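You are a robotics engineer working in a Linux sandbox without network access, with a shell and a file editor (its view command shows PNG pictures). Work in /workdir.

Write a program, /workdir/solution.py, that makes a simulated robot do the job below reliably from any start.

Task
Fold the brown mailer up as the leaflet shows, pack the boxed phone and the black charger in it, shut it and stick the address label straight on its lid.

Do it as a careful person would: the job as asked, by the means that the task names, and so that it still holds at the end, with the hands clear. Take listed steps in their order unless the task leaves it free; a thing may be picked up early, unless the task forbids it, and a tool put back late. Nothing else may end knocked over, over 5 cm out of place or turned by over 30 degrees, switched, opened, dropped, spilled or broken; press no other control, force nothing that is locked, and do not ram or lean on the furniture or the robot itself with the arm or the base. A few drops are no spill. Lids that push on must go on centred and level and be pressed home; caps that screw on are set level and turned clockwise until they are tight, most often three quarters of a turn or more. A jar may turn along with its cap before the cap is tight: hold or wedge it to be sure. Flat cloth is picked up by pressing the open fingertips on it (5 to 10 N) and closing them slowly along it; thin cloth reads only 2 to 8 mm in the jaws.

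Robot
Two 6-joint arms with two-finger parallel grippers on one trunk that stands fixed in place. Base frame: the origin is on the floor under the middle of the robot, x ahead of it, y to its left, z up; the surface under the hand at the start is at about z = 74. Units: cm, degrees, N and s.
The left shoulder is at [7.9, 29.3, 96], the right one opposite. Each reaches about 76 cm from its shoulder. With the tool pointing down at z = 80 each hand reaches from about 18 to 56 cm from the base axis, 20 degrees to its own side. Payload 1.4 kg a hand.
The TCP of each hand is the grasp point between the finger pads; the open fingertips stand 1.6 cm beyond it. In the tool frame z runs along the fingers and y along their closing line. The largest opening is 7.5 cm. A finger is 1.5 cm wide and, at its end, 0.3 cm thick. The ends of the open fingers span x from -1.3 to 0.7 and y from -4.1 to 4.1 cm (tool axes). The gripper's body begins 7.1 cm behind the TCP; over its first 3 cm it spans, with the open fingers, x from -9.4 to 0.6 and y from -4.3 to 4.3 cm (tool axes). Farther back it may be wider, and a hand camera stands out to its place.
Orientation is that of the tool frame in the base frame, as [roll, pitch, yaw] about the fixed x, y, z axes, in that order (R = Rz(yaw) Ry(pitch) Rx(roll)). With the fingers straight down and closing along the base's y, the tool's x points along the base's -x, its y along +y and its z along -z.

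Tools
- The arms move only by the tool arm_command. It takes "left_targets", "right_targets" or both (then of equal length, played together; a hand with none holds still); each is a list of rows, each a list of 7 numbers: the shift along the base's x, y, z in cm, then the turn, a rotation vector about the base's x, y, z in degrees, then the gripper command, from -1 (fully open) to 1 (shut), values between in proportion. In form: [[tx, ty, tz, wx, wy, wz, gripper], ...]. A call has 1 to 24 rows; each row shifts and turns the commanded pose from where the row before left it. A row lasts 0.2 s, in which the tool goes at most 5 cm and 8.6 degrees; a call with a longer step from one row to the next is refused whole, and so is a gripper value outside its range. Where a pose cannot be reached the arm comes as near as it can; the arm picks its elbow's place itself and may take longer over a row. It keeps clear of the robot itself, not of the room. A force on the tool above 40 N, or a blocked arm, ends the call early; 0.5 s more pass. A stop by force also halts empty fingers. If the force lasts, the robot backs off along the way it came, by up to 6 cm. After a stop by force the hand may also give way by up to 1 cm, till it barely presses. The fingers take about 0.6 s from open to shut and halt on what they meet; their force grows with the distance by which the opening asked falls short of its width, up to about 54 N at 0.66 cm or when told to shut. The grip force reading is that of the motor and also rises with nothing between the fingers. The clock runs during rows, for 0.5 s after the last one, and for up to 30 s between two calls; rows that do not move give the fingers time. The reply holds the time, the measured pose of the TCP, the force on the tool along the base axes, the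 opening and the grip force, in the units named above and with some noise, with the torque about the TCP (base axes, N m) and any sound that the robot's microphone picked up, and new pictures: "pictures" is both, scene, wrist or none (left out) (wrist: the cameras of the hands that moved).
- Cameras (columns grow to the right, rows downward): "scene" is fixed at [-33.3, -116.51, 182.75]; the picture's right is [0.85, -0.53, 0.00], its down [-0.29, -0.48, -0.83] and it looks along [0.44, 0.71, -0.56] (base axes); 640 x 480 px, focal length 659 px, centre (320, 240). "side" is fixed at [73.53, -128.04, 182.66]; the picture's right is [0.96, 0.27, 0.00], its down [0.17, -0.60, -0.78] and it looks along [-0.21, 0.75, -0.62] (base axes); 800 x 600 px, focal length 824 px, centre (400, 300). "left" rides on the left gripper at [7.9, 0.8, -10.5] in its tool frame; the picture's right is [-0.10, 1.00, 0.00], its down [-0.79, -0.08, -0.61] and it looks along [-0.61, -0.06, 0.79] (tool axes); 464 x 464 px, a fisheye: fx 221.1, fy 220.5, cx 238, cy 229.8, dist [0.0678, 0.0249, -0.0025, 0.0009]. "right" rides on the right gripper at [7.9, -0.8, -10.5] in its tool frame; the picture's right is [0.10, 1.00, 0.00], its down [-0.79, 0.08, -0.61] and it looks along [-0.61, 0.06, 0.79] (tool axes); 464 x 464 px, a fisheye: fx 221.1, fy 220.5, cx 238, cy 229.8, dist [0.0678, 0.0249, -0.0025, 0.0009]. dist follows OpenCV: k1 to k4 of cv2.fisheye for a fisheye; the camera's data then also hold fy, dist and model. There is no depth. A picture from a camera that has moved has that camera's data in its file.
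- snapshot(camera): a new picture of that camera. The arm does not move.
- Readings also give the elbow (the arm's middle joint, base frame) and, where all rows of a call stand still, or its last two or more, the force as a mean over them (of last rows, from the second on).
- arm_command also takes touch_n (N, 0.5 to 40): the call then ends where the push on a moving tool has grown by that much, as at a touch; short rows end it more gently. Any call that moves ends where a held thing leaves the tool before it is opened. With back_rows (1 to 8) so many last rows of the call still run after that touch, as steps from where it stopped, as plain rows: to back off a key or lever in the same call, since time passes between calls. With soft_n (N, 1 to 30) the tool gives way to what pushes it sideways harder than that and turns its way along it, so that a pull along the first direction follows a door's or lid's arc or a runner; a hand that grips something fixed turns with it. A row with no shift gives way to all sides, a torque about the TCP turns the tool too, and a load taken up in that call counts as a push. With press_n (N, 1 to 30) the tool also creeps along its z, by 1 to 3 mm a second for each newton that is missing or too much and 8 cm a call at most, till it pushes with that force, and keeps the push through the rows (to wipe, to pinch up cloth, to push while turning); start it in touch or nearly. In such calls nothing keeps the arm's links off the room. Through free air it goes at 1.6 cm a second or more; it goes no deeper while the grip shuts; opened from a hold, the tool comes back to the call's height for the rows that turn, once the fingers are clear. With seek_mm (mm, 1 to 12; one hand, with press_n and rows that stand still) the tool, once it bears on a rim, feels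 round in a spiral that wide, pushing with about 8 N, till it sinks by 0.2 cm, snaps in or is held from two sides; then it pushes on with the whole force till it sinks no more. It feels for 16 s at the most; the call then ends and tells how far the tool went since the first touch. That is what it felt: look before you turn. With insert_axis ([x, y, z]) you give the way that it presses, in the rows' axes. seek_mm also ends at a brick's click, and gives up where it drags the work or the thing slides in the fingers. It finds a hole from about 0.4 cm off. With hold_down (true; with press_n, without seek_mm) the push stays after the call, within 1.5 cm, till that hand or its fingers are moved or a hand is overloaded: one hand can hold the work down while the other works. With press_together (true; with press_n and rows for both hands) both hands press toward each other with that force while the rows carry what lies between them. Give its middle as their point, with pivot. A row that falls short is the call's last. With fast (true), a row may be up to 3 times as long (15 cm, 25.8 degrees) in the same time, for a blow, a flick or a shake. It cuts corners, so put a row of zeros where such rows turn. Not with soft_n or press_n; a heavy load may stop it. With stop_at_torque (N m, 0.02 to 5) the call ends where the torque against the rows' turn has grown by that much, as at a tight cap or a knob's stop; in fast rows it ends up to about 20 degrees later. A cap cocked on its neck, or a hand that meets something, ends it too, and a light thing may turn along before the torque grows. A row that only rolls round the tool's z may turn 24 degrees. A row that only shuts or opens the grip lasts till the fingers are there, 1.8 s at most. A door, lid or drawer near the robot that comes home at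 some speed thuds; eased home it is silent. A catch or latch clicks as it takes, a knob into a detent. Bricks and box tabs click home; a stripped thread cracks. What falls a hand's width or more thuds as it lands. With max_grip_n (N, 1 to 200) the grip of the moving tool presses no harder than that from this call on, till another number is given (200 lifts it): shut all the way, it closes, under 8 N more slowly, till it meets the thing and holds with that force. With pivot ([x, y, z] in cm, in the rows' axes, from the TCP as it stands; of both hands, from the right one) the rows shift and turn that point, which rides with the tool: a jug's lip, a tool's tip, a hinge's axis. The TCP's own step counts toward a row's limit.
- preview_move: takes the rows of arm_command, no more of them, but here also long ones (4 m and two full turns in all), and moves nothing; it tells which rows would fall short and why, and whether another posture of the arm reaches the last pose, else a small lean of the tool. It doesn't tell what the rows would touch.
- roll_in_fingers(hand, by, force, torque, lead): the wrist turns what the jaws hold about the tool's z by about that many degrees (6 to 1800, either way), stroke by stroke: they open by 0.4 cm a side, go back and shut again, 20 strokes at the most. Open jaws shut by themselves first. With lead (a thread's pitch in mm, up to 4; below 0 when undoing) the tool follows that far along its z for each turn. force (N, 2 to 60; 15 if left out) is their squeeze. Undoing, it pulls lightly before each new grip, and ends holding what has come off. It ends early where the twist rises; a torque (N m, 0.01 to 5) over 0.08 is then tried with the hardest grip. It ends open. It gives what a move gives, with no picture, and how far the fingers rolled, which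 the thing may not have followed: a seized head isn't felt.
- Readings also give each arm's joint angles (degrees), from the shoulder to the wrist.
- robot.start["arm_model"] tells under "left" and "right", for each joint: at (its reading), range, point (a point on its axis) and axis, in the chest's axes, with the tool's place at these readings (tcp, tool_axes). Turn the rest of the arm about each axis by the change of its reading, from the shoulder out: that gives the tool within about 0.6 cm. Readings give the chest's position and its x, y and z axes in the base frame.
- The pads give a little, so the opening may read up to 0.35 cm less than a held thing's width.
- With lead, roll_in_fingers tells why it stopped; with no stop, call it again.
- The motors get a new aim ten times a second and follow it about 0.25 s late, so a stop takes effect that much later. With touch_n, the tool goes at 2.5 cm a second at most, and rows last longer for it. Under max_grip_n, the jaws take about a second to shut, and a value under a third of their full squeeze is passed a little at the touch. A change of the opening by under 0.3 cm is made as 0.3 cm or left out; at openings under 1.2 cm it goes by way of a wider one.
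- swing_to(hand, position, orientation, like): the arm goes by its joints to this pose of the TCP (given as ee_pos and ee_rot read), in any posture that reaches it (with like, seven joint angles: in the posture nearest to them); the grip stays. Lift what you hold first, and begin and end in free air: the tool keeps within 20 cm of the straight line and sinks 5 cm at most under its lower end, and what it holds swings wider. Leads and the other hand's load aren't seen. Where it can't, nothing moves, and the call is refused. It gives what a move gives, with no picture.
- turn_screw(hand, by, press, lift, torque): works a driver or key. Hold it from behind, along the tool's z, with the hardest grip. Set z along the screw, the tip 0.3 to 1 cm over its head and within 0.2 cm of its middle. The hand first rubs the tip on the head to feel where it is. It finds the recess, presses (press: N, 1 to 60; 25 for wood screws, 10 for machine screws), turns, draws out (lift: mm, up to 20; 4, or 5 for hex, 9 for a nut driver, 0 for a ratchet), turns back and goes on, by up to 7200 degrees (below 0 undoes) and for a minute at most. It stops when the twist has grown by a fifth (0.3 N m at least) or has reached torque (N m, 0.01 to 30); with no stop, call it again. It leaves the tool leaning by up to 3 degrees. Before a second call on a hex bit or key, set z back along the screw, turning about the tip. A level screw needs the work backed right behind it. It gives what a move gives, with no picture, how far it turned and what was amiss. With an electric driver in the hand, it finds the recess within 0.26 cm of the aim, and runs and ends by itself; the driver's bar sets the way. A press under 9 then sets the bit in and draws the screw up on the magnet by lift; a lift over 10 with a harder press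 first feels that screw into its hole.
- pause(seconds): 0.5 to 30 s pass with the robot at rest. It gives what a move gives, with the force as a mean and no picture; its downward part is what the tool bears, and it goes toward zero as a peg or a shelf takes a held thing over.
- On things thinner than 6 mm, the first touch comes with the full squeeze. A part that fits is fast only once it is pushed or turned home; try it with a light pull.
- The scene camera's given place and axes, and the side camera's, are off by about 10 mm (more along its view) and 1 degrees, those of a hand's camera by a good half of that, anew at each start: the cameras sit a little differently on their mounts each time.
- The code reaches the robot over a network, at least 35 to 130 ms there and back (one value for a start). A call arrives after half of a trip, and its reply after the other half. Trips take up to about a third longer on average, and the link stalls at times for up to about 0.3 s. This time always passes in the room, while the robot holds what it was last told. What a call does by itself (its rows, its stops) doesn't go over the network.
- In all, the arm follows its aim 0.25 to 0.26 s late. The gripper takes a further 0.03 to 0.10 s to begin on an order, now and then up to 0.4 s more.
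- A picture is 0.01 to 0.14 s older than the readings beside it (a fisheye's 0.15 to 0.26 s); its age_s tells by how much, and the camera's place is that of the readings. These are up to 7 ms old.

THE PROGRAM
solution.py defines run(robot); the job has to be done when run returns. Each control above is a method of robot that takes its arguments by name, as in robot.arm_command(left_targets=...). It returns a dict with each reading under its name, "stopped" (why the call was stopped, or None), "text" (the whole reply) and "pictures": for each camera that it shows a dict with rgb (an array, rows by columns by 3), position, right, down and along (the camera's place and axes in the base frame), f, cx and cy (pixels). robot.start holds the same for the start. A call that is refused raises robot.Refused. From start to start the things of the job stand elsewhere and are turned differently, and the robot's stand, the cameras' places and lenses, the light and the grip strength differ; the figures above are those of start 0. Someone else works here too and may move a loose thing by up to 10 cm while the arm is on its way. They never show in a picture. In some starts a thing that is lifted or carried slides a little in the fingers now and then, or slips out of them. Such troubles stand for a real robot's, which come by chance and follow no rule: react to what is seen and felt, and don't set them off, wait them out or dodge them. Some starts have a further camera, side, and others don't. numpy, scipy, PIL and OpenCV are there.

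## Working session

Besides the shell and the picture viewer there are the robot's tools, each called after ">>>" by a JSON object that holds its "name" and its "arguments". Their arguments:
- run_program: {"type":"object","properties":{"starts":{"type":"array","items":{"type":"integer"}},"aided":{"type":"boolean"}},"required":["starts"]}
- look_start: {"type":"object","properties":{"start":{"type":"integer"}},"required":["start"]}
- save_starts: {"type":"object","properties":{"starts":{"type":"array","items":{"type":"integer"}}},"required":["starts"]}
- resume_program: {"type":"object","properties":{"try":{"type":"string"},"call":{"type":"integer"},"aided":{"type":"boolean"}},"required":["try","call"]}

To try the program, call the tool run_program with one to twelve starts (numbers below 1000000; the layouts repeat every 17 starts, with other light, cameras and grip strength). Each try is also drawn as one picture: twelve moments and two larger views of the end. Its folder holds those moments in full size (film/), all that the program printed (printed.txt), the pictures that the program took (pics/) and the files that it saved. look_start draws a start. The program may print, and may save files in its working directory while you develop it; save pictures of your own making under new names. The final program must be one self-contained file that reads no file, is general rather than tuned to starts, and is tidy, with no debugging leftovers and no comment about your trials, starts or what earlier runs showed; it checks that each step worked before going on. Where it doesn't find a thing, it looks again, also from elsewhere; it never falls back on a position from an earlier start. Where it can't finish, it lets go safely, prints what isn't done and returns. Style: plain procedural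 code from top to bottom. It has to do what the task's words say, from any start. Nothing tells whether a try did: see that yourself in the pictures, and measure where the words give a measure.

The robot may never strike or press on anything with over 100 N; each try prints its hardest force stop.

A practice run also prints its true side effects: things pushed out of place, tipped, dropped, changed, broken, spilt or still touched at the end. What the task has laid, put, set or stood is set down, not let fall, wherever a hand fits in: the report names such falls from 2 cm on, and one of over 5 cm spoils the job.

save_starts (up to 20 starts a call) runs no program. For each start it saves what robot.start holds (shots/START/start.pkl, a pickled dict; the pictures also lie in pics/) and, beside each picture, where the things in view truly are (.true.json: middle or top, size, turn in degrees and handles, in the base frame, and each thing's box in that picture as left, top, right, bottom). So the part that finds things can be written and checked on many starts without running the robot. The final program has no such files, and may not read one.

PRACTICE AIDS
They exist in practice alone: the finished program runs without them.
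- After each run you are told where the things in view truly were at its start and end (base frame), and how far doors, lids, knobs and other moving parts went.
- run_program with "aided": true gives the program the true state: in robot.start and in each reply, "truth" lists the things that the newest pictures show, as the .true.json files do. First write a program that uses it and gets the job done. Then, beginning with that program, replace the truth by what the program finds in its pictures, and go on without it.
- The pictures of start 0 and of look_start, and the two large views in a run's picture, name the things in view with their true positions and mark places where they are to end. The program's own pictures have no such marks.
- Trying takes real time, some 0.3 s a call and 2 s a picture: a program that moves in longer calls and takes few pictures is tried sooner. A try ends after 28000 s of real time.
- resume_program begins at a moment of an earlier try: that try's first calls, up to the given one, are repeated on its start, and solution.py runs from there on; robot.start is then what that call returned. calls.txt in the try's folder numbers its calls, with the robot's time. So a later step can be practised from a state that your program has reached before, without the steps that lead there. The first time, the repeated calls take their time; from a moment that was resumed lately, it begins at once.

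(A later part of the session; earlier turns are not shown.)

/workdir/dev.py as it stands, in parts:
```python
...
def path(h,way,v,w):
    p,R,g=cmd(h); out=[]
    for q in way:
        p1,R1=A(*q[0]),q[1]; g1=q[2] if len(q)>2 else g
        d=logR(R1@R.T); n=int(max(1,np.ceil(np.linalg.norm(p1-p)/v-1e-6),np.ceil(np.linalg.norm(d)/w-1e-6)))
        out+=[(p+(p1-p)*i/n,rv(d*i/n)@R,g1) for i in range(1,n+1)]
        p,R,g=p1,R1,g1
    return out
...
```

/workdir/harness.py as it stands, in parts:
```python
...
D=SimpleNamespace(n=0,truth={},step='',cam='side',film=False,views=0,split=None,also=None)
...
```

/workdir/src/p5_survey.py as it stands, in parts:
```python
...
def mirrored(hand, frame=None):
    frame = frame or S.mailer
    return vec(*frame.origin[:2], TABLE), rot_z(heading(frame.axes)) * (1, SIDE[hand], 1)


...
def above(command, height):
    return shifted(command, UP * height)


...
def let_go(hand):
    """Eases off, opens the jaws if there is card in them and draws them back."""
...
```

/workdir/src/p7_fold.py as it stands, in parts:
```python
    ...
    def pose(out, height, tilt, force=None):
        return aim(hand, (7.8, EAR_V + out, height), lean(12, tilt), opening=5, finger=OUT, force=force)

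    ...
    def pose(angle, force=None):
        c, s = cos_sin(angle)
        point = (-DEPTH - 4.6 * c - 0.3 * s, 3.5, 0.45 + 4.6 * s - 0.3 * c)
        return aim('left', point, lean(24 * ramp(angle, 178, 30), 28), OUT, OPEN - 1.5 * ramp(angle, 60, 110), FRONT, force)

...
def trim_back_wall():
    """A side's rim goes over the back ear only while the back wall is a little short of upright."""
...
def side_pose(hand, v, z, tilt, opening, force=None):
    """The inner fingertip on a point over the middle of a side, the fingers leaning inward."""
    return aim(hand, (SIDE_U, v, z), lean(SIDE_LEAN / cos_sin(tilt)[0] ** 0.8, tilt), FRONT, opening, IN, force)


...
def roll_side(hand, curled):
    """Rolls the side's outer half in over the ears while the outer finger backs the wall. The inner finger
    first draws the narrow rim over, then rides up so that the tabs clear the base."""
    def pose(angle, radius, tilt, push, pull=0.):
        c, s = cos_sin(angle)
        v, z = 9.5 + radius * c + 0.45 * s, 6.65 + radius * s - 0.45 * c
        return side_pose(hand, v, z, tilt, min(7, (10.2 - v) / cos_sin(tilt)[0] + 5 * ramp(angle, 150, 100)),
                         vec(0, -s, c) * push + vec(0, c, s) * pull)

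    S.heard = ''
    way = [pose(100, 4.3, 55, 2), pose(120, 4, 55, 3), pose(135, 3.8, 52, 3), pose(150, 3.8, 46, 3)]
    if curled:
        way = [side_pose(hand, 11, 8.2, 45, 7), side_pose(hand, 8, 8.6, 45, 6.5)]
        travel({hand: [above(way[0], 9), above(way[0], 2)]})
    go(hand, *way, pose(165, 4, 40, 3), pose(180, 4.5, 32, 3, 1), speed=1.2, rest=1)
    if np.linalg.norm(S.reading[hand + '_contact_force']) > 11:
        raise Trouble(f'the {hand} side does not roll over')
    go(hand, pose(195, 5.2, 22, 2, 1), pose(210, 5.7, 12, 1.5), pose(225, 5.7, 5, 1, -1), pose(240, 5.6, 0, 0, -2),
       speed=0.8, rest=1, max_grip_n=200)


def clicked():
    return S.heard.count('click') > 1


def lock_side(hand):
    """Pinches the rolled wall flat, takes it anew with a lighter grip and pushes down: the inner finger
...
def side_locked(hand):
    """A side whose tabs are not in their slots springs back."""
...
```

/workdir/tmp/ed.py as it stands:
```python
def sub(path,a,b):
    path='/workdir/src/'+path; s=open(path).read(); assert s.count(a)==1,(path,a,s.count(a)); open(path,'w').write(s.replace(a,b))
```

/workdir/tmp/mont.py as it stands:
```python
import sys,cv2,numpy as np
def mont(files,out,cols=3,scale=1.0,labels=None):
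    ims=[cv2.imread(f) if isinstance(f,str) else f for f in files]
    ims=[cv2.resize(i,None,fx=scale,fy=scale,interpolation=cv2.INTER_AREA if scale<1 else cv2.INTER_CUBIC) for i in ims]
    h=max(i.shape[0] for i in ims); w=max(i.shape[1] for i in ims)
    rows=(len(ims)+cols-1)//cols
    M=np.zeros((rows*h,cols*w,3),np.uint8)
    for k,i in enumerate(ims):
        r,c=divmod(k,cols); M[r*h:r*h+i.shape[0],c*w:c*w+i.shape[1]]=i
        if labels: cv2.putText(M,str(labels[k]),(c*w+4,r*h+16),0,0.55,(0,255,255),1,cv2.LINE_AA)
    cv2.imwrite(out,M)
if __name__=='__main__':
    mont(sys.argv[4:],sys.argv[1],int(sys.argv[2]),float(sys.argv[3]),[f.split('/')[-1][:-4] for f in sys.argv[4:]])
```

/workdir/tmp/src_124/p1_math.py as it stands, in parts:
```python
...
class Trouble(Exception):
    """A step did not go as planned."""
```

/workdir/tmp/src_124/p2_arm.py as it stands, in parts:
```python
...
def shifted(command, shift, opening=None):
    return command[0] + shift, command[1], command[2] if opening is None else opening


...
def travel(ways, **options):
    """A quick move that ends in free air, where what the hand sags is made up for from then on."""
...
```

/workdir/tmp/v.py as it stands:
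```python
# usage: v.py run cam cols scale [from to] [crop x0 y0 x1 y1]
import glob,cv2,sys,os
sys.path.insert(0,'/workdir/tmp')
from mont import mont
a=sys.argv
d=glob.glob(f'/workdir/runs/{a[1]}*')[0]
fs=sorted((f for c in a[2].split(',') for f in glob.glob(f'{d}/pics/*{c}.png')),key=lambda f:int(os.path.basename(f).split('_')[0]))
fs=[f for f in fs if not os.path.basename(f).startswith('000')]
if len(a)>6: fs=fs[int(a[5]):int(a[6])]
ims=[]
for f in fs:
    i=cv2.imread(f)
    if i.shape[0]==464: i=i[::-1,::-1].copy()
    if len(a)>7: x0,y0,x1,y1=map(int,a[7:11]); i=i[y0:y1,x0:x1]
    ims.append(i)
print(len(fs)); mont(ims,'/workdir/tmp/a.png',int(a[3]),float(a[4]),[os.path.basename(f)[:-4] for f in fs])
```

>>> {"name": "resume_program", "arguments": {"try": "119_start109", "call": 284, "aided": true}}

```text
start 109: the program ran to its end; ended at 516 s after 45 calls; force stops 0; side effects: parcel left back ear is still touched; parcel lid is still touched; picture: runs/128_start109/film.png
truly, at the start (base frame, cm): brown mailer middle [28.9, 8.1, 74.1], turned -71.0 degrees; boxed phone middle [52.8, -14.0, 74.8], turned 10.0 degrees; brown mailer inside top [29.3, 8.3, 74.3], turned -71.0 degrees; black charger middle [28.2, -22.0, 75.0], turned 24.0 degrees; address label middle [35.3, 43.9, 81.5], turned -55.0 degrees; brown mailer left back ear middle [33.1, 22.1, 74.1], turned to 0.0 degrees (shut 90.0, open 0.0); brown mailer back wall middle [37.1, 11.0, 74.1], turned to -0.0 degrees (shut 90.0, open 0.0); brown mailer left lid wing middle [41.5, 24.2, 74.1], turned to 0.0 degrees (shut 90.0, open 0.0); brown mailer lid middle [45.1, 13.7, 74.1], turned to -0.0 degrees (shut 90.0, open 0.0); brown mailer left outer wall middle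 [24.7, 20.5, 74.1], turned to -0.0 degrees (shut 90.0, open 0.0); brown mailer left wall top middle [23.5, 23.9, 74.1], turned to 0.0 degrees (shut 90.0, open 0.0); brown mailer right front ear middle [24.7, -5.9, 74.1], turned to -0.0 degrees (shut 90.0, open 0.0); brown mailer left inner wall middle [22.3, 27.2, 74.1], turned to 0.0 degrees (shut 90.0, open 0.0); brown mailer right wall top middle [34.3, -7.6, 74.1], turned to 0.0 degrees (shut 90.0, open 0.0); brown mailer right outer wall middle [33.2, -4.3, 74.1], turned to -0.0 degrees (shut 90.0, open 0.0); brown mailer right inner wall middle [35.5, -11.0, 74.1], turned to 0.0 degrees (shut 90.0, open 0.0)
truly, at the end (base frame, cm): brown mailer middle [40.4, 2.3, 74.3], turned -92.0 degrees; boxed phone middle [54.3, -17.9, 74.8], turned 1.0 degrees; brown mailer inside top [40.8, 2.3, 74.4], turned -92.0 degrees; black charger middle [50.5, -26.8, 75.0], turned 1.0 degrees; address label middle [35.3, 43.9, 81.5], turned -55.0 degrees; brown mailer left back ear middle [43.8, 11.4, 77.5], turned to 96.4 degrees (shut 90.0, open 0.0); brown mailer left front ear middle [37.8, 12.3, 77.4], turned to 81.7 degrees (shut 90.0, open 0.0); brown mailer left outer wall middle [41.0, 15.4, 74.4], turned to 0.2 degrees (shut 90.0, open 0.0); brown mailer left lid wing middle [46.5, 13.1, 86.1], turned to 0.0 degrees (shut 90.0, open 0.0); brown mailer left wall top middle [41.1, 19.0, 74.4], turned to 0.8 degrees (shut 90.0, open 0.0); brown mailer back wall middle [45.8, 2.1, 77.6], turned to 89.9 degrees (shut 90.0, open 0.0); brown mailer front wall middle [35.0, 2.5, 77.4], turned to 91.3 degrees (shut 90.0, open 0.0); brown mailer left inner wall middle [41.3, 22.5, 74.5], turned to 0.2 degrees (shut 90.0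, open 0.0); brown mailer lid middle [46.0, 2.0, 86.1], turned to -3.7 degrees (shut 90.0, open 0.0); brown mailer right lid wing middle [45.6, -9.1, 86.0], turned to -1.4 degrees (shut 90.0, open 0.0); brown mailer right inner wall middle [39.8, -8.9, 81.4], turned to 79.7 degrees (shut 90.0, open 0.0)
truly, parts that move: brown mailer left back ear turns from 90 (shut) to 0 (open) degrees: 0 at the start, 0 to 97.7 on the way, 96.4 at the end; brown mailer back wall turns from 90 (shut) to 0 (open) degrees: -0 at the start, -0 to 91.2 on the way, 89.9 at the end; brown mailer left lid wing turns from 90 (shut) to 0 (open) degrees: 0 at the start, 0 to 0 on the way, 0 at the end; brown mailer lid turns from 90 (shut) to 0 (open) degrees: -0 at the start, -3.7 to -0 on the way, -3.7 at the end; brown mailer left outer wall turns from 90 (shut) to 0 (open) degrees: -0 at the start, -0 to 0.6 on the way, 0.2 at the end; brown mailer left wall top turns from 90 (shut) to 0 (open) degrees: 0 at the start, 0 to 0.8 on the way, 0.8 at the end; brown mailer right front ear turns from 90 (shut) to 0 (open) degrees: -0 at the start, -0 to 100.9 on the way, 89.1 at the end; brown mailer left inner wall turns from 90 (shut) to 0 (open) degrees: 0 at the start, 0 to 0.3 on the way, 0.2 at the end
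TROUBLE roll the right side in failed four times
end roll the right side in M(40.4,2.3,-2,t1) bw=90 fw=91 l=-4 lbe=96 lfe=82 rbe=90 rfe=89 riw=80 row=52 rwt=21
```

```bash
cd /workdir; sed 's/  */ /g; s/\[ /[/g' runs/128_start109/log.txt | cut -c1-210 | sed -n 1,60p
```

```text
at 284
resumed 10 59.2
#285 let_go:52 R[-0.1 8.6 2.3] w0.87 g51 F[3 3 2] 
#286 let_go:54 R[-0.2 8.5 2.3] w3.95 g0 F[0 1 1] 
#287 let_go:55 R[-3.6 9.5 9.8] w3.95 g0 F[2 1 0] 
#288 look:64>rise:43 R[-3.8 9.7 13.4] w3.95 g0 F[1 -1 -3] 
#289 side_locked:362>look:66 R[-2.3 17.3 18.8] w0.00 g40 F[-2 0 -1] 
 LOOK 38.3,1.2,-4 z-0.0 m0.62 1s bk=90 fw=80 lbe=95 lfe=84 rbe=86 rfe=88 rl=62 rr=51 rw=51 | T M(39.5,2.1,-3,t0) bw=91 fw=90 lbe=95 lfe=82 rbe=90 rfe=89 riw=61 row=51 rwt=53
== 10 roll the right side in @291
#292 look:64>rise:43 R[-2.3 18. 18.8] w0.00 g39 F[0 1 1] 
#293 trim_back_wall:230>look:66 R[-2. 17.4 18.8] w0.00 g40 F[-1 -1 -1] 
 LOOK 38.2,1.3,-4 z-0.0 m0.63 0s bk=91 fw=78 lbe=93 lfe=87 rbe=86 rfe=88 rl=61 rr=52 rw=51 | T M(39.5,2.1,-3,t0) bw=91 fw=90 lbe=95 lfe=82 rbe=90 rfe=89 riw=61 row=51 rwt=53
#295 fold_side:340>trim_back_wall:235 L[2.2 9.4 3.5] w0.23 g51 F[-1 3 7] 
#296 look:64>rise:43 R[-1.9 17.5 18.8] w0.00 g39 F[0 0 0] 
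#297 trim_back_wall:230>look:66 R[-2.1 17.3 18.8] w0.00 g39 F[-2 -1 -2] 
 LOOK 38.1,1.3,-3 z-0.0 m0.62 0s bk=86 fw=78 lbe=94 lfe=84 rbe=86 rfe=83 rl=60 rr=52 rw=51 | T M(39.5,2.0,-2,t0) bw=87 fw=90 lbe=95 lfe=82 rbe=90 rfe=89 riw=61 row=51 rwt=53
#299 fold_side:341>square_front_wall:243 R[-9. 4.8 5.4] w0.00 g39 F[1 1 2] 
#300 fold_side:341>square_front_wall:244 R[-5.8 5. 5. ] w0.00 g39 F[-2 -1 1] 
#301 fold_side:341>square_front_wall:245 R[-8.6 5.3 10.3] w0.00 g40 F[0 0 -2] 
#302 fold_side:349>roll_side:304 R[-0.8 13.3 8.1] w7.03 g0 F[0 0 1] 
#303 fold_side:349>roll_side:305 R[-1.4 8.1 4.7] w6.19 g3 F[-2 -4 4] 
#304 fold_side:349>roll_side:308 R[-0.3 6. 5.1] w5.40 g51 F[-6 -8 15] 
#305 fold_side:353>lock_side:321 R[-0.1 6.3 4.9] w4.98 g51 F[-7 -4 17] 
#306 fold_side:353>lock_side:321 R[-0.1 6.4 4.8] w4.60 g50 F[-6 -4 17] 
#307 fold_side:353>lock_side:321 R[-0.1 6.7 4.7] w4.03 g51 F[-7 -2 18] 
#308 fold_side:353>lock_side:321 R[0.3 8.6 3.5] w0.80 g51 F[1 0 0] STOP stopped in row 14 (right hand): the held thing left the tool; the commanded pose is now th 
#309 fold_side:353>lock_side:321 R[0.3 8.7 3.3] w0.80 g51 F[-1 1 6] 
#310 fold_side:353>lock_side:326 R[0.1 8.6 2.9] w1.33 g1 F[0 1 2] 
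#311 fold_side:353>lock_side:327 R[0. 8.8 2.8] w0.87 g20 F[1 0 2] 
#312 fold_side:353>lock_side:330 R[-0.2 8.7 2.4] w0.87 g20 F[-3 -1 17] 
#313 fold_side:353>lock_side:330 R[-0.4 8.8 2.1] w0.87 g20 F[-2 -1 24] 
#314 fold_side:353>lock_side:330 R[-0.7 9. 1.4] w0.91 g22 F[-1 1 25] 
#315 fold_side:353>lock_side:330 R[-0.9 9.1 0.7] w0.91 g22 F[1 1 24] 
#316 fold_side:353>lock_side:331 R[-0.1 8.6 1.8] w0.87 g20 F[2 1 0] 
#317 fold_side:353>lock_side:326 R[-0.4 8.8 1.8] w1.22 g1 F[2 1 0] 
#318 fold_side:353>lock_side:327 R[-0.4 9. 1.8] w0.84 g31 F[2 2 0] 
#319 fold_side:353>lock_side:330 R[-0.7 9. 1.4] w0.84 g31 F[1 1 11] 
#320 fold_side:353>lock_side:330 R[-0.9 9.1 1.2] w0.84 g32 F[0 1 19] 
#321 fold_side:353>lock_side:330 R[-1.2 9.3 0.9] w0.84 g32 F[-1 0 22] 
#322 fold_side:353>lock_side:330 R[-1.4 9.4 0.5] w0.84 g32 F[-2 0 25] 
#323 fold_side:353>lock_side:331 R[-0.5 9. 1.7] w0.84 g31 F[0 -1 0] 
#324 fold_side:354>let_go:52 R[-0.5 9. 1.6] w0.84 g31 F[-2 -1 2] 
#325 fold_side:354>let_go:54 R[-0.5 8.8 1.7] w3.95 g0 F[-1 -1 0] 
#326 fold_side:354>let_go:55 R[-3.5 9.5 9.3] w3.95 g0 F[3 3 0] 
#327 look:64>rise:43 R[-3.6 9.5 13.2] w3.95 g0 F[2 1 -1] 
#328 side_locked:362>look:66 R[-2.2 17. 18.8] w0.00 g39 F[1 0 1] 
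 LOOK 39.0,1.5,-3 z0.0 m0.64 1s bk=87 fw=79 lbe=93 lfe=86 rbe=86 rfe=84 rl=59 rr=42 rw=50 | T M(40.4,2.3,-2,t1) bw=90 fw=91 l=-4 lbe=96 lfe=82 rbe=90 rfe=89 riw=80 row=52 rwt=21
 done cpu 2s M(40.4,2.3,-2,t1) bw=90 fw=91 l=-4 lbe=96 lfe=82 rbe=90 rfe=89 riw=80 row=52 rwt=21
TROUBLE failed four times run:131
```

```bash
cd /workdir; cat > solution.py <<'E'
import sys; sys.path.insert(0,'/workdir')
import harness
from harness import *
def lead():
    D.film=False; let_go('right'); S.heard=''; side_locked('right'); trim_back_wall(); D.film=True; D.cam='scene'; D.also='right'
    roll_side('right',True)
def run(robot):
    harness.run(robot, until=9, resume='119_start109', at=284, lead=lead, start=10, split=(3,'roll_side:305','roll_side:308'))
E
```

```text
(no output)
```

>>> {"name": "resume_program", "arguments": {"try": "119_start109", "call": 284, "aided": true}}

```text
start 109: the program ran to its end; ended at 467 s after 38 calls; force stops 0; side effects: parcel left back ear is still touched; parcel right side is still touched; parcel right inner is still touched; parcel lid is still touched; parcel does not stay where it was left; picture: runs/129_start109/film.png
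truly, at the start (base frame, cm): brown mailer middle [28.9, 8.1, 74.1], turned -71.0 degrees; boxed phone middle [52.8, -14.0, 74.8], turned 10.0 degrees; brown mailer inside top [29.3, 8.3, 74.3], turned -71.0 degrees; black charger middle [28.2, -22.0, 75.0], turned 24.0 degrees; address label middle [35.3, 43.9, 81.5], turned -55.0 degrees; brown mailer left back ear middle [33.1, 22.1, 74.1], turned to 0.0 degrees (shut 90.0, open 0.0); brown mailer back wall middle [37.1, 11.0, 74.1], turned to -0.0 degrees (shut 90.0, open 0.0); brown mailer left lid wing middle [41.5, 24.2, 74.1], turned to 0.0 degrees (shut 90.0, open 0.0); brown mailer lid middle [45.1, 13.7, 74.1], turned to -0.0 degrees (shut 90.0, open 0.0); brown mailer left outer wall middle [24.7, 20.5, 74.1], turned to -0.0 degrees (shut 90.0, open 0.0); brown mailer left wall top middle [23.5, 23.9, 74.1], turned to 0.0 degrees (shut 90.0, open 0.0); brown mailer right front ear middle [24.7, -5.9, 74.1], turned to -0.0 degrees (shut 90.0, open 0.0); brown mailer left inner wall middle [22.3, 27.2, 74.1], turned to 0.0 degrees (shut 90.0, open 0.0); brown mailer right wall top middle [34.3, -7.6, 74.1], turned to 0.0 degrees (shut 90.0, open 0.0); brown mailer right outer wall middle [33.2, -4.3, 74.1], turned to -0.0 degrees (shut 90.0, open 0.0); brown mailer right inner wall middle [35.5, -11.0, 74.1], turned to 0.0 degrees (shut 90.0, open 0.0)
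truly, at the end (base frame, cm): brown mailer middle [40.5, 3.1, 74.3], turned -93.0 degrees; boxed phone middle [54.3, -17.9, 74.8], turned 1.0 degrees; brown mailer inside top [40.9, 3.1, 74.4], turned -93.0 degrees; black charger middle [50.5, -26.8, 75.0], turned 1.0 degrees; address label middle [35.3, 43.9, 81.5], turned -55.0 degrees; brown mailer right inner wall middle [40.3, -3.9, 80.3], turned to 126.7 degrees (shut 90.0, open 0.0); brown mailer left back ear middle [44.0, 12.1, 77.3], turned to 97.3 degrees (shut 90.0, open 0.0); brown mailer right wall top middle [40.1, -6.8, 81.1], turned to -14.5 degrees (shut 90.0, open 0.0); brown mailer right front ear middle [37.1, -6.2, 77.5], turned to 89.5 degrees (shut 90.0, open 0.0); brown mailer right outer wall middle [40.0, -6.7, 77.6], turned to 89.7 degrees (shut 90.0, open 0.0); brown mailer left front ear middle [38.1, 13.1, 77.5], turned to 81.7 degrees (shut 90.0, open 0.0); brown mailer left outer wall middle [41.2, 16.2, 74.3], turned to 0.5 degrees (shut 90.0, open 0.0); brown mailer left lid wing middle [46.7, 13.9, 85.9], turned to 0.0 degrees (shut 90.0, open 0.0); brown mailer front wall middle [35.2, 3.4, 77.7], turned to 90.3 degrees (shut 90.0, open 0.0); brown mailer left wall top middle [41.4, 19.8, 74.4], turned to 0.8 degrees (shut 90.0, open 0.0); brown mailer right lid wing middle [45.6, -8.3, 85.9], turned to -3.1 degrees (shut 90.0, open 0.0)
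truly, parts that move: brown mailer left back ear turns from 90 (shut) to 0 (open) degrees: 0 at the start, 0 to 97.4 on the way, 97.3 at the end; brown mailer back wall turns from 90 (shut) to 0 (open) degrees: -0 at the start, -0 to 90.8 on the way, 87.6 at the end; brown mailer left lid wing turns from 90 (shut) to 0 (open) degrees: 0 at the start, 0 to 0 on the way, 0 at the end; brown mailer lid turns from 90 (shut) to 0 (open) degrees: -0 at the start, -0.5 to -0 on the way, -0.5 at the end; brown mailer left outer wall turns from 90 (shut) to 0 (open) degrees: -0 at the start, -0 to 0.6 on the way, 0.5 at the end; brown mailer left wall top turns from 90 (shut) to 0 (open) degrees: 0 at the start, 0 to 0.8 on the way, 0.8 at the end; brown mailer right front ear turns from 90 (shut) to 0 (open) degrees: -0 at the start, -0 to 89.5 on the way, 89.5 at the end; brown mailer left inner wall turns from 90 (shut) to 0 (open) degrees: 0 at the start, 0 to 0.3 on the way, 0.3 at the end
end roll the right side in M(40.5,3.1,-3,t2) bw=88 fw=90 lbe=97 lfe=82 rbe=136 rfe=90 riw=127 rlw=-3 row=90 rwt=-14
```

```bash
cd /workdir; sed 's/  */ /g; s/\[ /[/g' runs/129_start109/log.txt | cut -c1-230 | sed -n 15,60p; python tmp/v.py 129_start109 right 5 0.7 -12 99
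```

```text
 LOOK 38.1,1.3,-3 z-0.0 m0.61 1s bk=87 fw=78 lbe=95 lfe=83 rbe=86 rfe=86 rl=60 rr=53 rw=52 | T M(39.5,2.0,-2,t0) bw=88 fw=90 lbe=95 lfe=82 rbe=90 rfe=89 riw=61 row=51 rwt=54
#298 roll_side:304 L[2.3 9.4 3.4] w0.23 g51 F[-1 3 8] R[-0.7 13.4 8. ] w7.03 g0 F[0 0 1] M(39.5,2.0,-2,t0) bw=88 fw=90 lbe=95 lfe=82 rbe=89 rfe=89 riw=61 row=51 rwt=54
#301 roll_side:305 L[2.3 9.4 3.5] w0.23 g51 F[-1 3 6] R[-0.9 12.5 5.9] w6.54 g0 F[-1 -1 1] M(39.5,2.0,-2,t0) bw=88 fw=90 lbe=95 lfe=82 rbe=89 rfe=89 riw=61 row=51 rwt=54
#304 roll_side:305 L[2.3 9.4 3.5] w0.23 g51 F[-2 2 7] R[-1.1 10. 5.8] w5.81 g0 F[0 -1 1] M(39.5,2.0,-2,t0) bw=88 fw=90 lbe=95 lfe=82 rbe=89 rfe=89 riw=61 row=60 rwt=54
#307 roll_side:305 L[2.3 9.4 3.4] w0.23 g51 F[-1 3 7] R[-1.3 8.1 4.7] w6.16 g1 F[-2 -3 2] M(39.5,2.0,-2,t0) bw=88 fw=90 lbe=95 lfe=82 rbe=116 rfe=89 riw=68 row=73 rwt=47
#310 roll_side:305 L[2.3 9.4 3.4] w0.23 g51 F[-1 3 6] R[-1.3 8.1 4.7] w6.16 g1 F[-1 -2 4] M(39.5,2.0,-2,t0) bw=88 fw=90 lbe=95 lfe=82 rbe=116 rfe=89 riw=68 row=73 rwt=47
#313 roll_side:308 L[2.6 9.4 3.4] w0.23 g50 F[0 3 3] R[-1. 7.4 4.8] w5.93 g4 F[-4 -5 9] M(39.6,2.1,-3,t1) bw=88 fw=90 lbe=96 lfe=82 rbe=130 rfe=89 riw=88 row=82 rwt=26
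#316 roll_side:308 L[3.2 10.3 3.3] w0.27 g51 F[3 3 0] R[-0.2 6. 4.9] w5.43 g51 F[-6 -8 14] M(40.5,3.1,-3,t2) bw=88 fw=90 lbe=97 lfe=82 rbe=136 rfe=89 riw=126 rlw=-3 row=89 rwt=-14
#319 roll_side:308 L[3.2 10.3 3.3] w0.27 g51 F[4 5 2] R[-0.1 6. 4.9] w5.36 g51 F[-7 -7 14] M(40.5,3.1,-3,t2) bw=88 fw=90 lbe=97 lfe=82 rbe=136 rfe=90 riw=126 rlw=-3 row=89 rwt=-14
11
```

View /workdir/tmp/a.png

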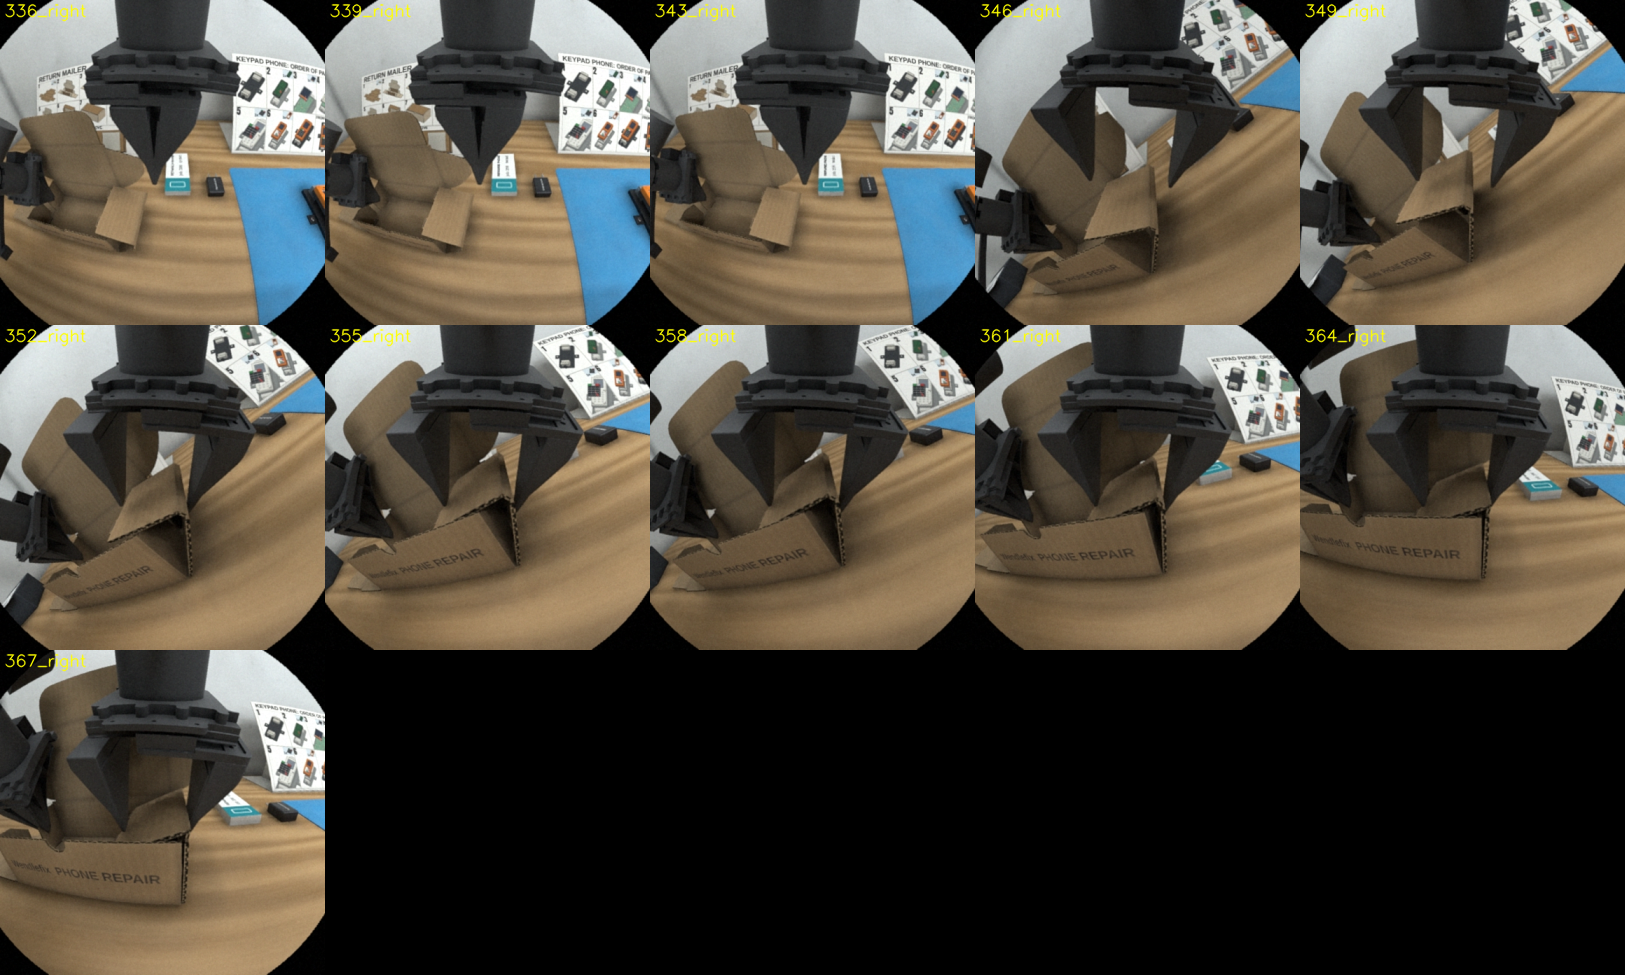

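```bash
cd /workdir/tmp; python - <<'E'
from ed import sub
sub('p7_fold.py','''        way = [side_pose(hand, 11, 8.2, 45, 7), side_pose(hand, 8, 8.6, 45, 6.5)]
''','''        way = [side_pose(hand, 12, 9.6, 55, 7), side_pose(hand, 5.8, 10, 55, 7), side_pose(hand, 5.6, 9.6, 50, 6.6)]
''')
E
cd ..
```

```text
(no output)
```

>>> {"name": "resume_program", "arguments": {"try": "119_start109", "call": 284, "aided": true}}

```text
start 109: the program ran to its end; ended at 469 s after 41 calls; force stops 0; side effects: parcel left back ear is still touched; parcel right side is still touched; parcel right inner is still touched; parcel lid is still touched; picture: runs/130_start109/film.png
truly, at the start (base frame, cm): brown mailer middle [28.9, 8.1, 74.1], turned -71.0 degrees; boxed phone middle [52.8, -14.0, 74.8], turned 10.0 degrees; brown mailer inside top [29.3, 8.3, 74.3], turned -71.0 degrees; black charger middle [28.2, -22.0, 75.0], turned 24.0 degrees; address label middle [35.3, 43.9, 81.5], turned -55.0 degrees; brown mailer left back ear middle [33.1, 22.1, 74.1], turned to 0.0 degrees (shut 90.0, open 0.0); brown mailer back wall middle [37.1, 11.0, 74.1], turned to -0.0 degrees (shut 90.0, open 0.0); brown mailer left lid wing middle [41.5, 24.2, 74.1], turned to 0.0 degrees (shut 90.0, open 0.0); brown mailer lid middle [45.1, 13.7, 74.1], turned to -0.0 degrees (shut 90.0, open 0.0); brown mailer left outer wall middle [24.7, 20.5, 74.1], turned to -0.0 degrees (shut 90.0, open 0.0); brown mailer left wall top middle [23.5, 23.9, 74.1], turned to 0.0 degrees (shut 90.0, open 0.0); brown mailer right front ear middle [24.7, -5.9, 74.1], turned to -0.0 degrees (shut 90.0, open 0.0); brown mailer left inner wall middle [22.3, 27.2, 74.1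], turned to 0.0 degrees (shut 90.0, open 0.0); brown mailer right wall top middle [34.3, -7.6, 74.1], turned to 0.0 degrees (shut 90.0, open 0.0); brown mailer right outer wall middle [33.2, -4.3, 74.1], turned to -0.0 degrees (shut 90.0, open 0.0); brown mailer right inner wall middle [35.5, -11.0, 74.1], turned to 0.0 degrees (shut 90.0, open 0.0)
truly, at the end (base frame, cm): brown mailer middle [40.8, 3.7, 74.3], turned -93.0 degrees; boxed phone middle [54.3, -17.9, 74.8], turned 1.0 degrees; brown mailer inside top [41.2, 3.7, 74.5], turned -93.0 degrees; black charger middle [50.5, -26.8, 75.0], turned 1.0 degrees; address label middle [35.3, 43.9, 81.5], turned -55.0 degrees; brown mailer right inner wall middle [40.5, -3.7, 80.1], turned to 128.4 degrees (shut 90.0, open 0.0); brown mailer left back ear middle [44.3, 12.6, 77.3], turned to 99.7 degrees (shut 90.0, open 0.0); brown mailer right wall top middle [40.4, -6.5, 81.1], turned to -11.6 degrees (shut 90.0, open 0.0); brown mailer right front ear middle [37.4, -5.7, 77.5], turned to 89.4 degrees (shut 90.0, open 0.0); brown mailer right outer wall middle [40.3, -6.3, 77.6], turned to 87.7 degrees (shut 90.0, open 0.0); brown mailer left front ear middle [38.3, 13.6, 77.6], turned to 81.7 degrees (shut 90.0, open 0.0); brown mailer left outer wall middle [41.4, 16.8, 74.4], turned to 0.2 degrees (shut 90.0, open 0.0); brown mailer left lid wing middle [47.0, 14.4, 86.0], turned to 0.0 degrees (shut 90.0, open 0.0); brown mailer left wall top middle [41.6, 20.3, 74.4], turned to 0.8 degrees (shut 90.0, open 0.0); brown mailer front wall middle [35.5, 3.9, 77.7], turned to 90.2 degrees (shut 90.0, open 0.0); brown mailer right lid wing middle [45.9, -7.8, 85.9], turned to -2.1 degrees (shut 90.0, open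 0.0)
truly, parts that move: brown mailer left back ear turns from 90 (shut) to 0 (open) degrees: 0 at the start, 0 to 99.9 on the way, 99.7 at the end; brown mailer back wall turns from 90 (shut) to 0 (open) degrees: -0 at the start, -0 to 90.8 on the way, 87.5 at the end; brown mailer left lid wing turns from 90 (shut) to 0 (open) degrees: 0 at the start, 0 to 0 on the way, 0 at the end; brown mailer lid turns from 90 (shut) to 0 (open) degrees: -0 at the start, -0.4 to -0 on the way, -0.4 at the end; brown mailer left outer wall turns from 90 (shut) to 0 (open) degrees: -0 at the start, -0 to 0.6 on the way, 0.2 at the end; brown mailer left wall top turns from 90 (shut) to 0 (open) degrees: 0 at the start, 0 to 0.8 on the way, 0.8 at the end; brown mailer right front ear turns from 90 (shut) to 0 (open) degrees: -0 at the start, -0 to 89.5 on the way, 89.4 at the end; brown mailer left inner wall turns from 90 (shut) to 0 (open) degrees: 0 at the start, 0 to 0.3 on the way, 0.3 at the end
end roll the right side in M(40.8,3.7,-3,t2) bw=88 fw=90 lbe=100 lfe=82 rbe=124 rfe=89 riw=128 row=88 rwt=-12
```

```bash
cd /workdir; sed 's/  */ /g; s/\[ /[/g' runs/130_start109/log.txt | cut -c1-230 | sed -n 15,60p
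```

```text
 LOOK 38.1,1.3,-4 z-0.0 m0.60 1s bk=87 fw=79 lbe=94 lfe=86 rbe=86 rfe=86 rl=60 rr=53 rw=51 | T M(39.5,2.0,-3,t0) bw=88 fw=90 lbe=95 lfe=82 rbe=90 rfe=89 riw=61 row=51 rwt=53
#298 roll_side:304 L[2.4 9.4 3.5] w0.23 g51 F[-1 1 7] R[-0.5 14. 9. ] w7.03 g0 F[0 1 2] M(39.5,2.0,-3,t0) bw=88 fw=90 lbe=95 lfe=82 rbe=89 rfe=89 riw=61 row=51 rwt=53
#301 roll_side:305 L[2.4 9.3 3.5] w0.23 g51 F[-1 1 6] R[-0.8 13. 6.9] w7.03 g0 F[0 1 2] M(39.5,2.0,-3,t0) bw=88 fw=90 lbe=95 lfe=82 rbe=89 rfe=89 riw=61 row=51 rwt=53
#304 roll_side:305 L[2.4 9.3 3.5] w0.23 g51 F[0 1 7] R[-1.1 10.1 6.8] w7.03 g0 F[-2 -2 3] M(39.5,2.0,-3,t0) bw=88 fw=90 lbe=95 lfe=82 rbe=89 rfe=89 riw=61 row=62 rwt=53
#307 roll_side:305 L[2.4 9.3 3.5] w0.23 g51 F[0 1 7] R[-1. 8.2 6.3] w6.61 g0 F[0 -2 -2] M(39.5,2.0,-3,t0) bw=88 fw=90 lbe=95 lfe=82 rbe=89 rfe=89 riw=61 row=84 rwt=53
#310 roll_side:305 L[2.5 9.4 3.5] w0.23 g51 F[-1 2 7] R[-1.4 8.1 4.7] w6.16 g11 F[0 -3 2] M(39.6,2.1,-3,t0) bw=88 fw=90 lbe=95 lfe=82 rbe=110 rfe=89 riw=87 row=73 rwt=29
#313 roll_side:305 L[2.5 9.4 3.5] w0.23 g51 F[0 2 6] R[-1.4 8.1 4.7] w6.08 g8 F[0 -2 2] M(39.6,2.1,-3,t0) bw=88 fw=90 lbe=95 lfe=82 rbe=110 rfe=89 riw=87 row=73 rwt=29
#316 roll_side:308 L[3.3 9.4 3.8] w0.23 g50 F[1 1 0] R[-0.6 7.3 5. ] w6.00 g2 F[0 -1 0] STOP stopped in row 3 (right hand): the held thing left the tool; the commanded pose is now the M(40.1,2.4,-5,t1) bw=88 fw=90 lbe=99 lfe=82 rb
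#319 roll_side:308 L[3.6 10.6 3.6] w0.23 g51 F[2 3 0] R[0.3 5.7 4.8] w5.32 g51 F[-5 -7 9] M(40.7,3.7,-3,t2) bw=88 fw=90 lbe=100 lfe=82 rbe=124 rfe=89 riw=127 row=87 rwt=-12
#322 roll_side:308 L[3.6 10.6 3.6] w0.23 g52 F[3 4 1] R[0.4 5.8 4.8] w5.21 g51 F[-4 -7 10] M(40.8,3.7,-3,t2) bw=88 fw=90 lbe=100 lfe=82 rbe=124 rfe=89 riw=128 row=87 rwt=-12
```

```bash
cd /workdir/tmp; python - <<'E'
from ed import sub
s=open('/workdir/src/p7_fold.py').read()
a=s.index("    S.heard = ''\n    way = [pose(100"); b=s.index("def clicked")
s=s[:a]+'''    S.heard = ''
    if curled:
        outside = side_pose(hand, 12, 9.6, 55, 7)
        travel({hand: [above(outside, 9), above(outside, 2)]})
        go(hand, outside, side_pose(hand, 5.6, 10, 55, 7), *[shifted(pose(*step, 0), -0.3 * mirrored(hand)[1][:, 1]) for step in (
            (165, 4.3, 40), (180, 4.8, 32), (195, 5.2, 22))], speed=1.2, rest=1)
    else:
        go(hand, pose(100, 4.3, 55, 2), pose(120, 4, 55, 3), pose(135, 3.8, 52, 3), pose(150, 3.8, 46, 3),
           pose(165, 4, 40, 3), pose(180, 4.5, 32, 3, 1), speed=1.2, rest=1)
    if np.linalg.norm(S.reading[hand + '_contact_force']) > 11:
        raise Trouble(f'the {hand} side does not roll over')
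    go(hand, *[pose(195, 5.2, 22, 2, 1)] * (not curled), pose(210, 5.7, 12, 1.5), pose(225, 5.7, 5, 1, -1), pose(240, 5.6, 0, 0, -2),
       speed=0.8, rest=1, max_grip_n=200)


'''+s[b:]
open('/workdir/src/p7_fold.py','w').write(s)
E
cd ..; grep -n "go(hand, outside, side_pose\|go(hand, \*\[pose(195" src/p7_fold.py; cat > solution.py <<'E'
import sys; sys.path.insert(0,'/workdir')
import harness
from harness import *
def lead():
    D.film=False; let_go('right'); S.heard=''; side_locked('right'); trim_back_wall(); D.film=True; D.cam='scene'
    roll_side('right',True); lock_side('right')
def run(robot):
    harness.run(robot, until=9, resume='119_start109', at=284, lead=lead, start=10, split=(3,'roll_side:304','roll_side:311'))
E
```

```text
304:        go(hand, outside, side_pose(hand, 5.6, 10, 55, 7), *[shifted(pose(*step, 0), -0.3 * mirrored(hand)[1][:, 1]) for step in (
311:    go(hand, *[pose(195, 5.2, 22, 2, 1)] * (not curled), pose(210, 5.7, 12, 1.5), pose(225, 5.7, 5, 1, -1), pose(240, 5.6, 0, 0, -2),
```

>>> {"name": "resume_program", "arguments": {"try": "119_start109", "call": 284, "aided": true}}

```text
start 109: the program ran to its end; ended at 537 s after 102 calls; force stops 0; side effects: parcel left back ear is still touched; parcel right side is still touched; parcel right inner is still touched; picture: runs/131_start109/film.png
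truly, at the start (base frame, cm): brown mailer middle [28.9, 8.1, 74.1], turned -71.0 degrees; boxed phone middle [52.8, -14.0, 74.8], turned 10.0 degrees; brown mailer inside top [29.3, 8.3, 74.3], turned -71.0 degrees; black charger middle [28.2, -22.0, 75.0], turned 24.0 degrees; address label middle [35.3, 43.9, 81.5], turned -55.0 degrees; brown mailer left back ear middle [33.1, 22.1, 74.1], turned to 0.0 degrees (shut 90.0, open 0.0); brown mailer back wall middle [37.1, 11.0, 74.1], turned to -0.0 degrees (shut 90.0, open 0.0); brown mailer left lid wing middle [41.5, 24.2, 74.1], turned to 0.0 degrees (shut 90.0, open 0.0); brown mailer lid middle [45.1, 13.7, 74.1], turned to -0.0 degrees (shut 90.0, open 0.0); brown mailer left outer wall middle [24.7, 20.5, 74.1], turned to -0.0 degrees (shut 90.0, open 0.0); brown mailer left wall top middle [23.5, 23.9, 74.1], turned to 0.0 degrees (shut 90.0, open 0.0); brown mailer right front ear middle [24.7, -5.9, 74.1], turned to -0.0 degrees (shut 90.0, open 0.0); brown mailer left inner wall middle [22.3, 27.2, 74.1], turned to 0.0 degrees (shut 90.0, open 0.0); brown mailer right wall top middle [34.3, -7.6, 74.1], turned to 0.0 degrees (shut 90.0, open 0.0); brown mailer right outer wall middle [33.2, -4.3, 74.1], turned to -0.0 degrees (shut 90.0, open 0.0); brown mailer right inner wall middle [35.5, -11.0, 74.1], turned to 0.0 degrees (shut 90.0, open 0.0)
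truly, at the end (base frame, cm): brown mailer middle [39.4, 1.9, 74.2], turned -93.0 degrees; boxed phone middle [54.3, -17.9, 74.8], turned 1.0 degrees; brown mailer inside top [39.8, 1.9, 74.3], turned -93.0 degrees; black charger middle [50.5, -26.8, 75.0], turned 1.0 degrees; address label middle [35.3, 43.9, 81.5], turned -55.0 degrees; brown mailer right outer wall middle [38.9, -7.9, 77.4], turned to 90.3 degrees (shut 90.0, open 0.0); brown mailer right inner wall middle [38.9, -7.3, 77.8], turned to 117.3 degrees (shut 90.0, open 0.0); brown mailer right front ear middle [35.9, -7.4, 77.3], turned to 89.8 degrees (shut 90.0, open 0.0); brown mailer left back ear middle [43.1, 11.0, 77.4], turned to 96.2 degrees (shut 90.0, open 0.0); brown mailer right wall top middle [38.9, -7.5, 80.8], turned to 62.4 degrees (shut 90.0, open 0.0); brown mailer left front ear middle [37.0, 11.9, 77.3], turned to 81.7 degrees (shut 90.0, open 0.0); brown mailer left outer wall middle [40.2, 15.0, 74.2], turned to 0.2 degrees (shut 90.0, open 0.0); brown mailer left lid wing middle [46.0, 12.7, 85.9], turned to 0.0 degrees (shut 90.0, open 0.0); brown mailer left wall top middle [40.4, 18.6, 74.2], turned to 0.7 degrees (shut 90.0, open 0.0); brown mailer back wall middle [45.0, 1.6, 77.4], turned to 87.4 degrees (shut 90.0, open 0.0); brown mailer front wall middle [34.1, 2.2, 77.4], turned to 90.3 degrees (shut 90.0, open 0.0)
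truly, parts that move: brown mailer left back ear turns from 90 (shut) to 0 (open) degrees: 0 at the start, 0 to 96.9 on the way, 96.2 at the end; brown mailer back wall turns from 90 (shut) to 0 (open) degrees: -0 at the start, -0 to 90.8 on the way, 87.4 at the end; brown mailer left lid wing turns from 90 (shut) to 0 (open) degrees: 0 at the start, 0 to 0 on the way, 0 at the end; brown mailer lid turns from 90 (shut) to 0 (open) degrees: -0 at the start, -0.5 to -0 on the way, -0.5 at the end; brown mailer left outer wall turns from 90 (shut) to 0 (open) degrees: -0 at the start, -0 to 0.6 on the way, 0.2 at the end; brown mailer left wall top turns from 90 (shut) to 0 (open) degrees: 0 at the start, 0 to 0.8 on the way, 0.7 at the end; brown mailer right front ear turns from 90 (shut) to 0 (open) degrees: -0 at the start, -0 to 89.9 on the way, 89.8 at the end; brown mailer left inner wall turns from 90 (shut) to 0 (open) degrees: 0 at the start, 0 to 0.3 on the way, 0.3 at the end
end roll the right side in M(39.4,1.9,-3,t0) bw=87 fw=90 lbe=96 lfe=82 rbe=90 rfe=90 riw=117 row=90 rwt=62
```

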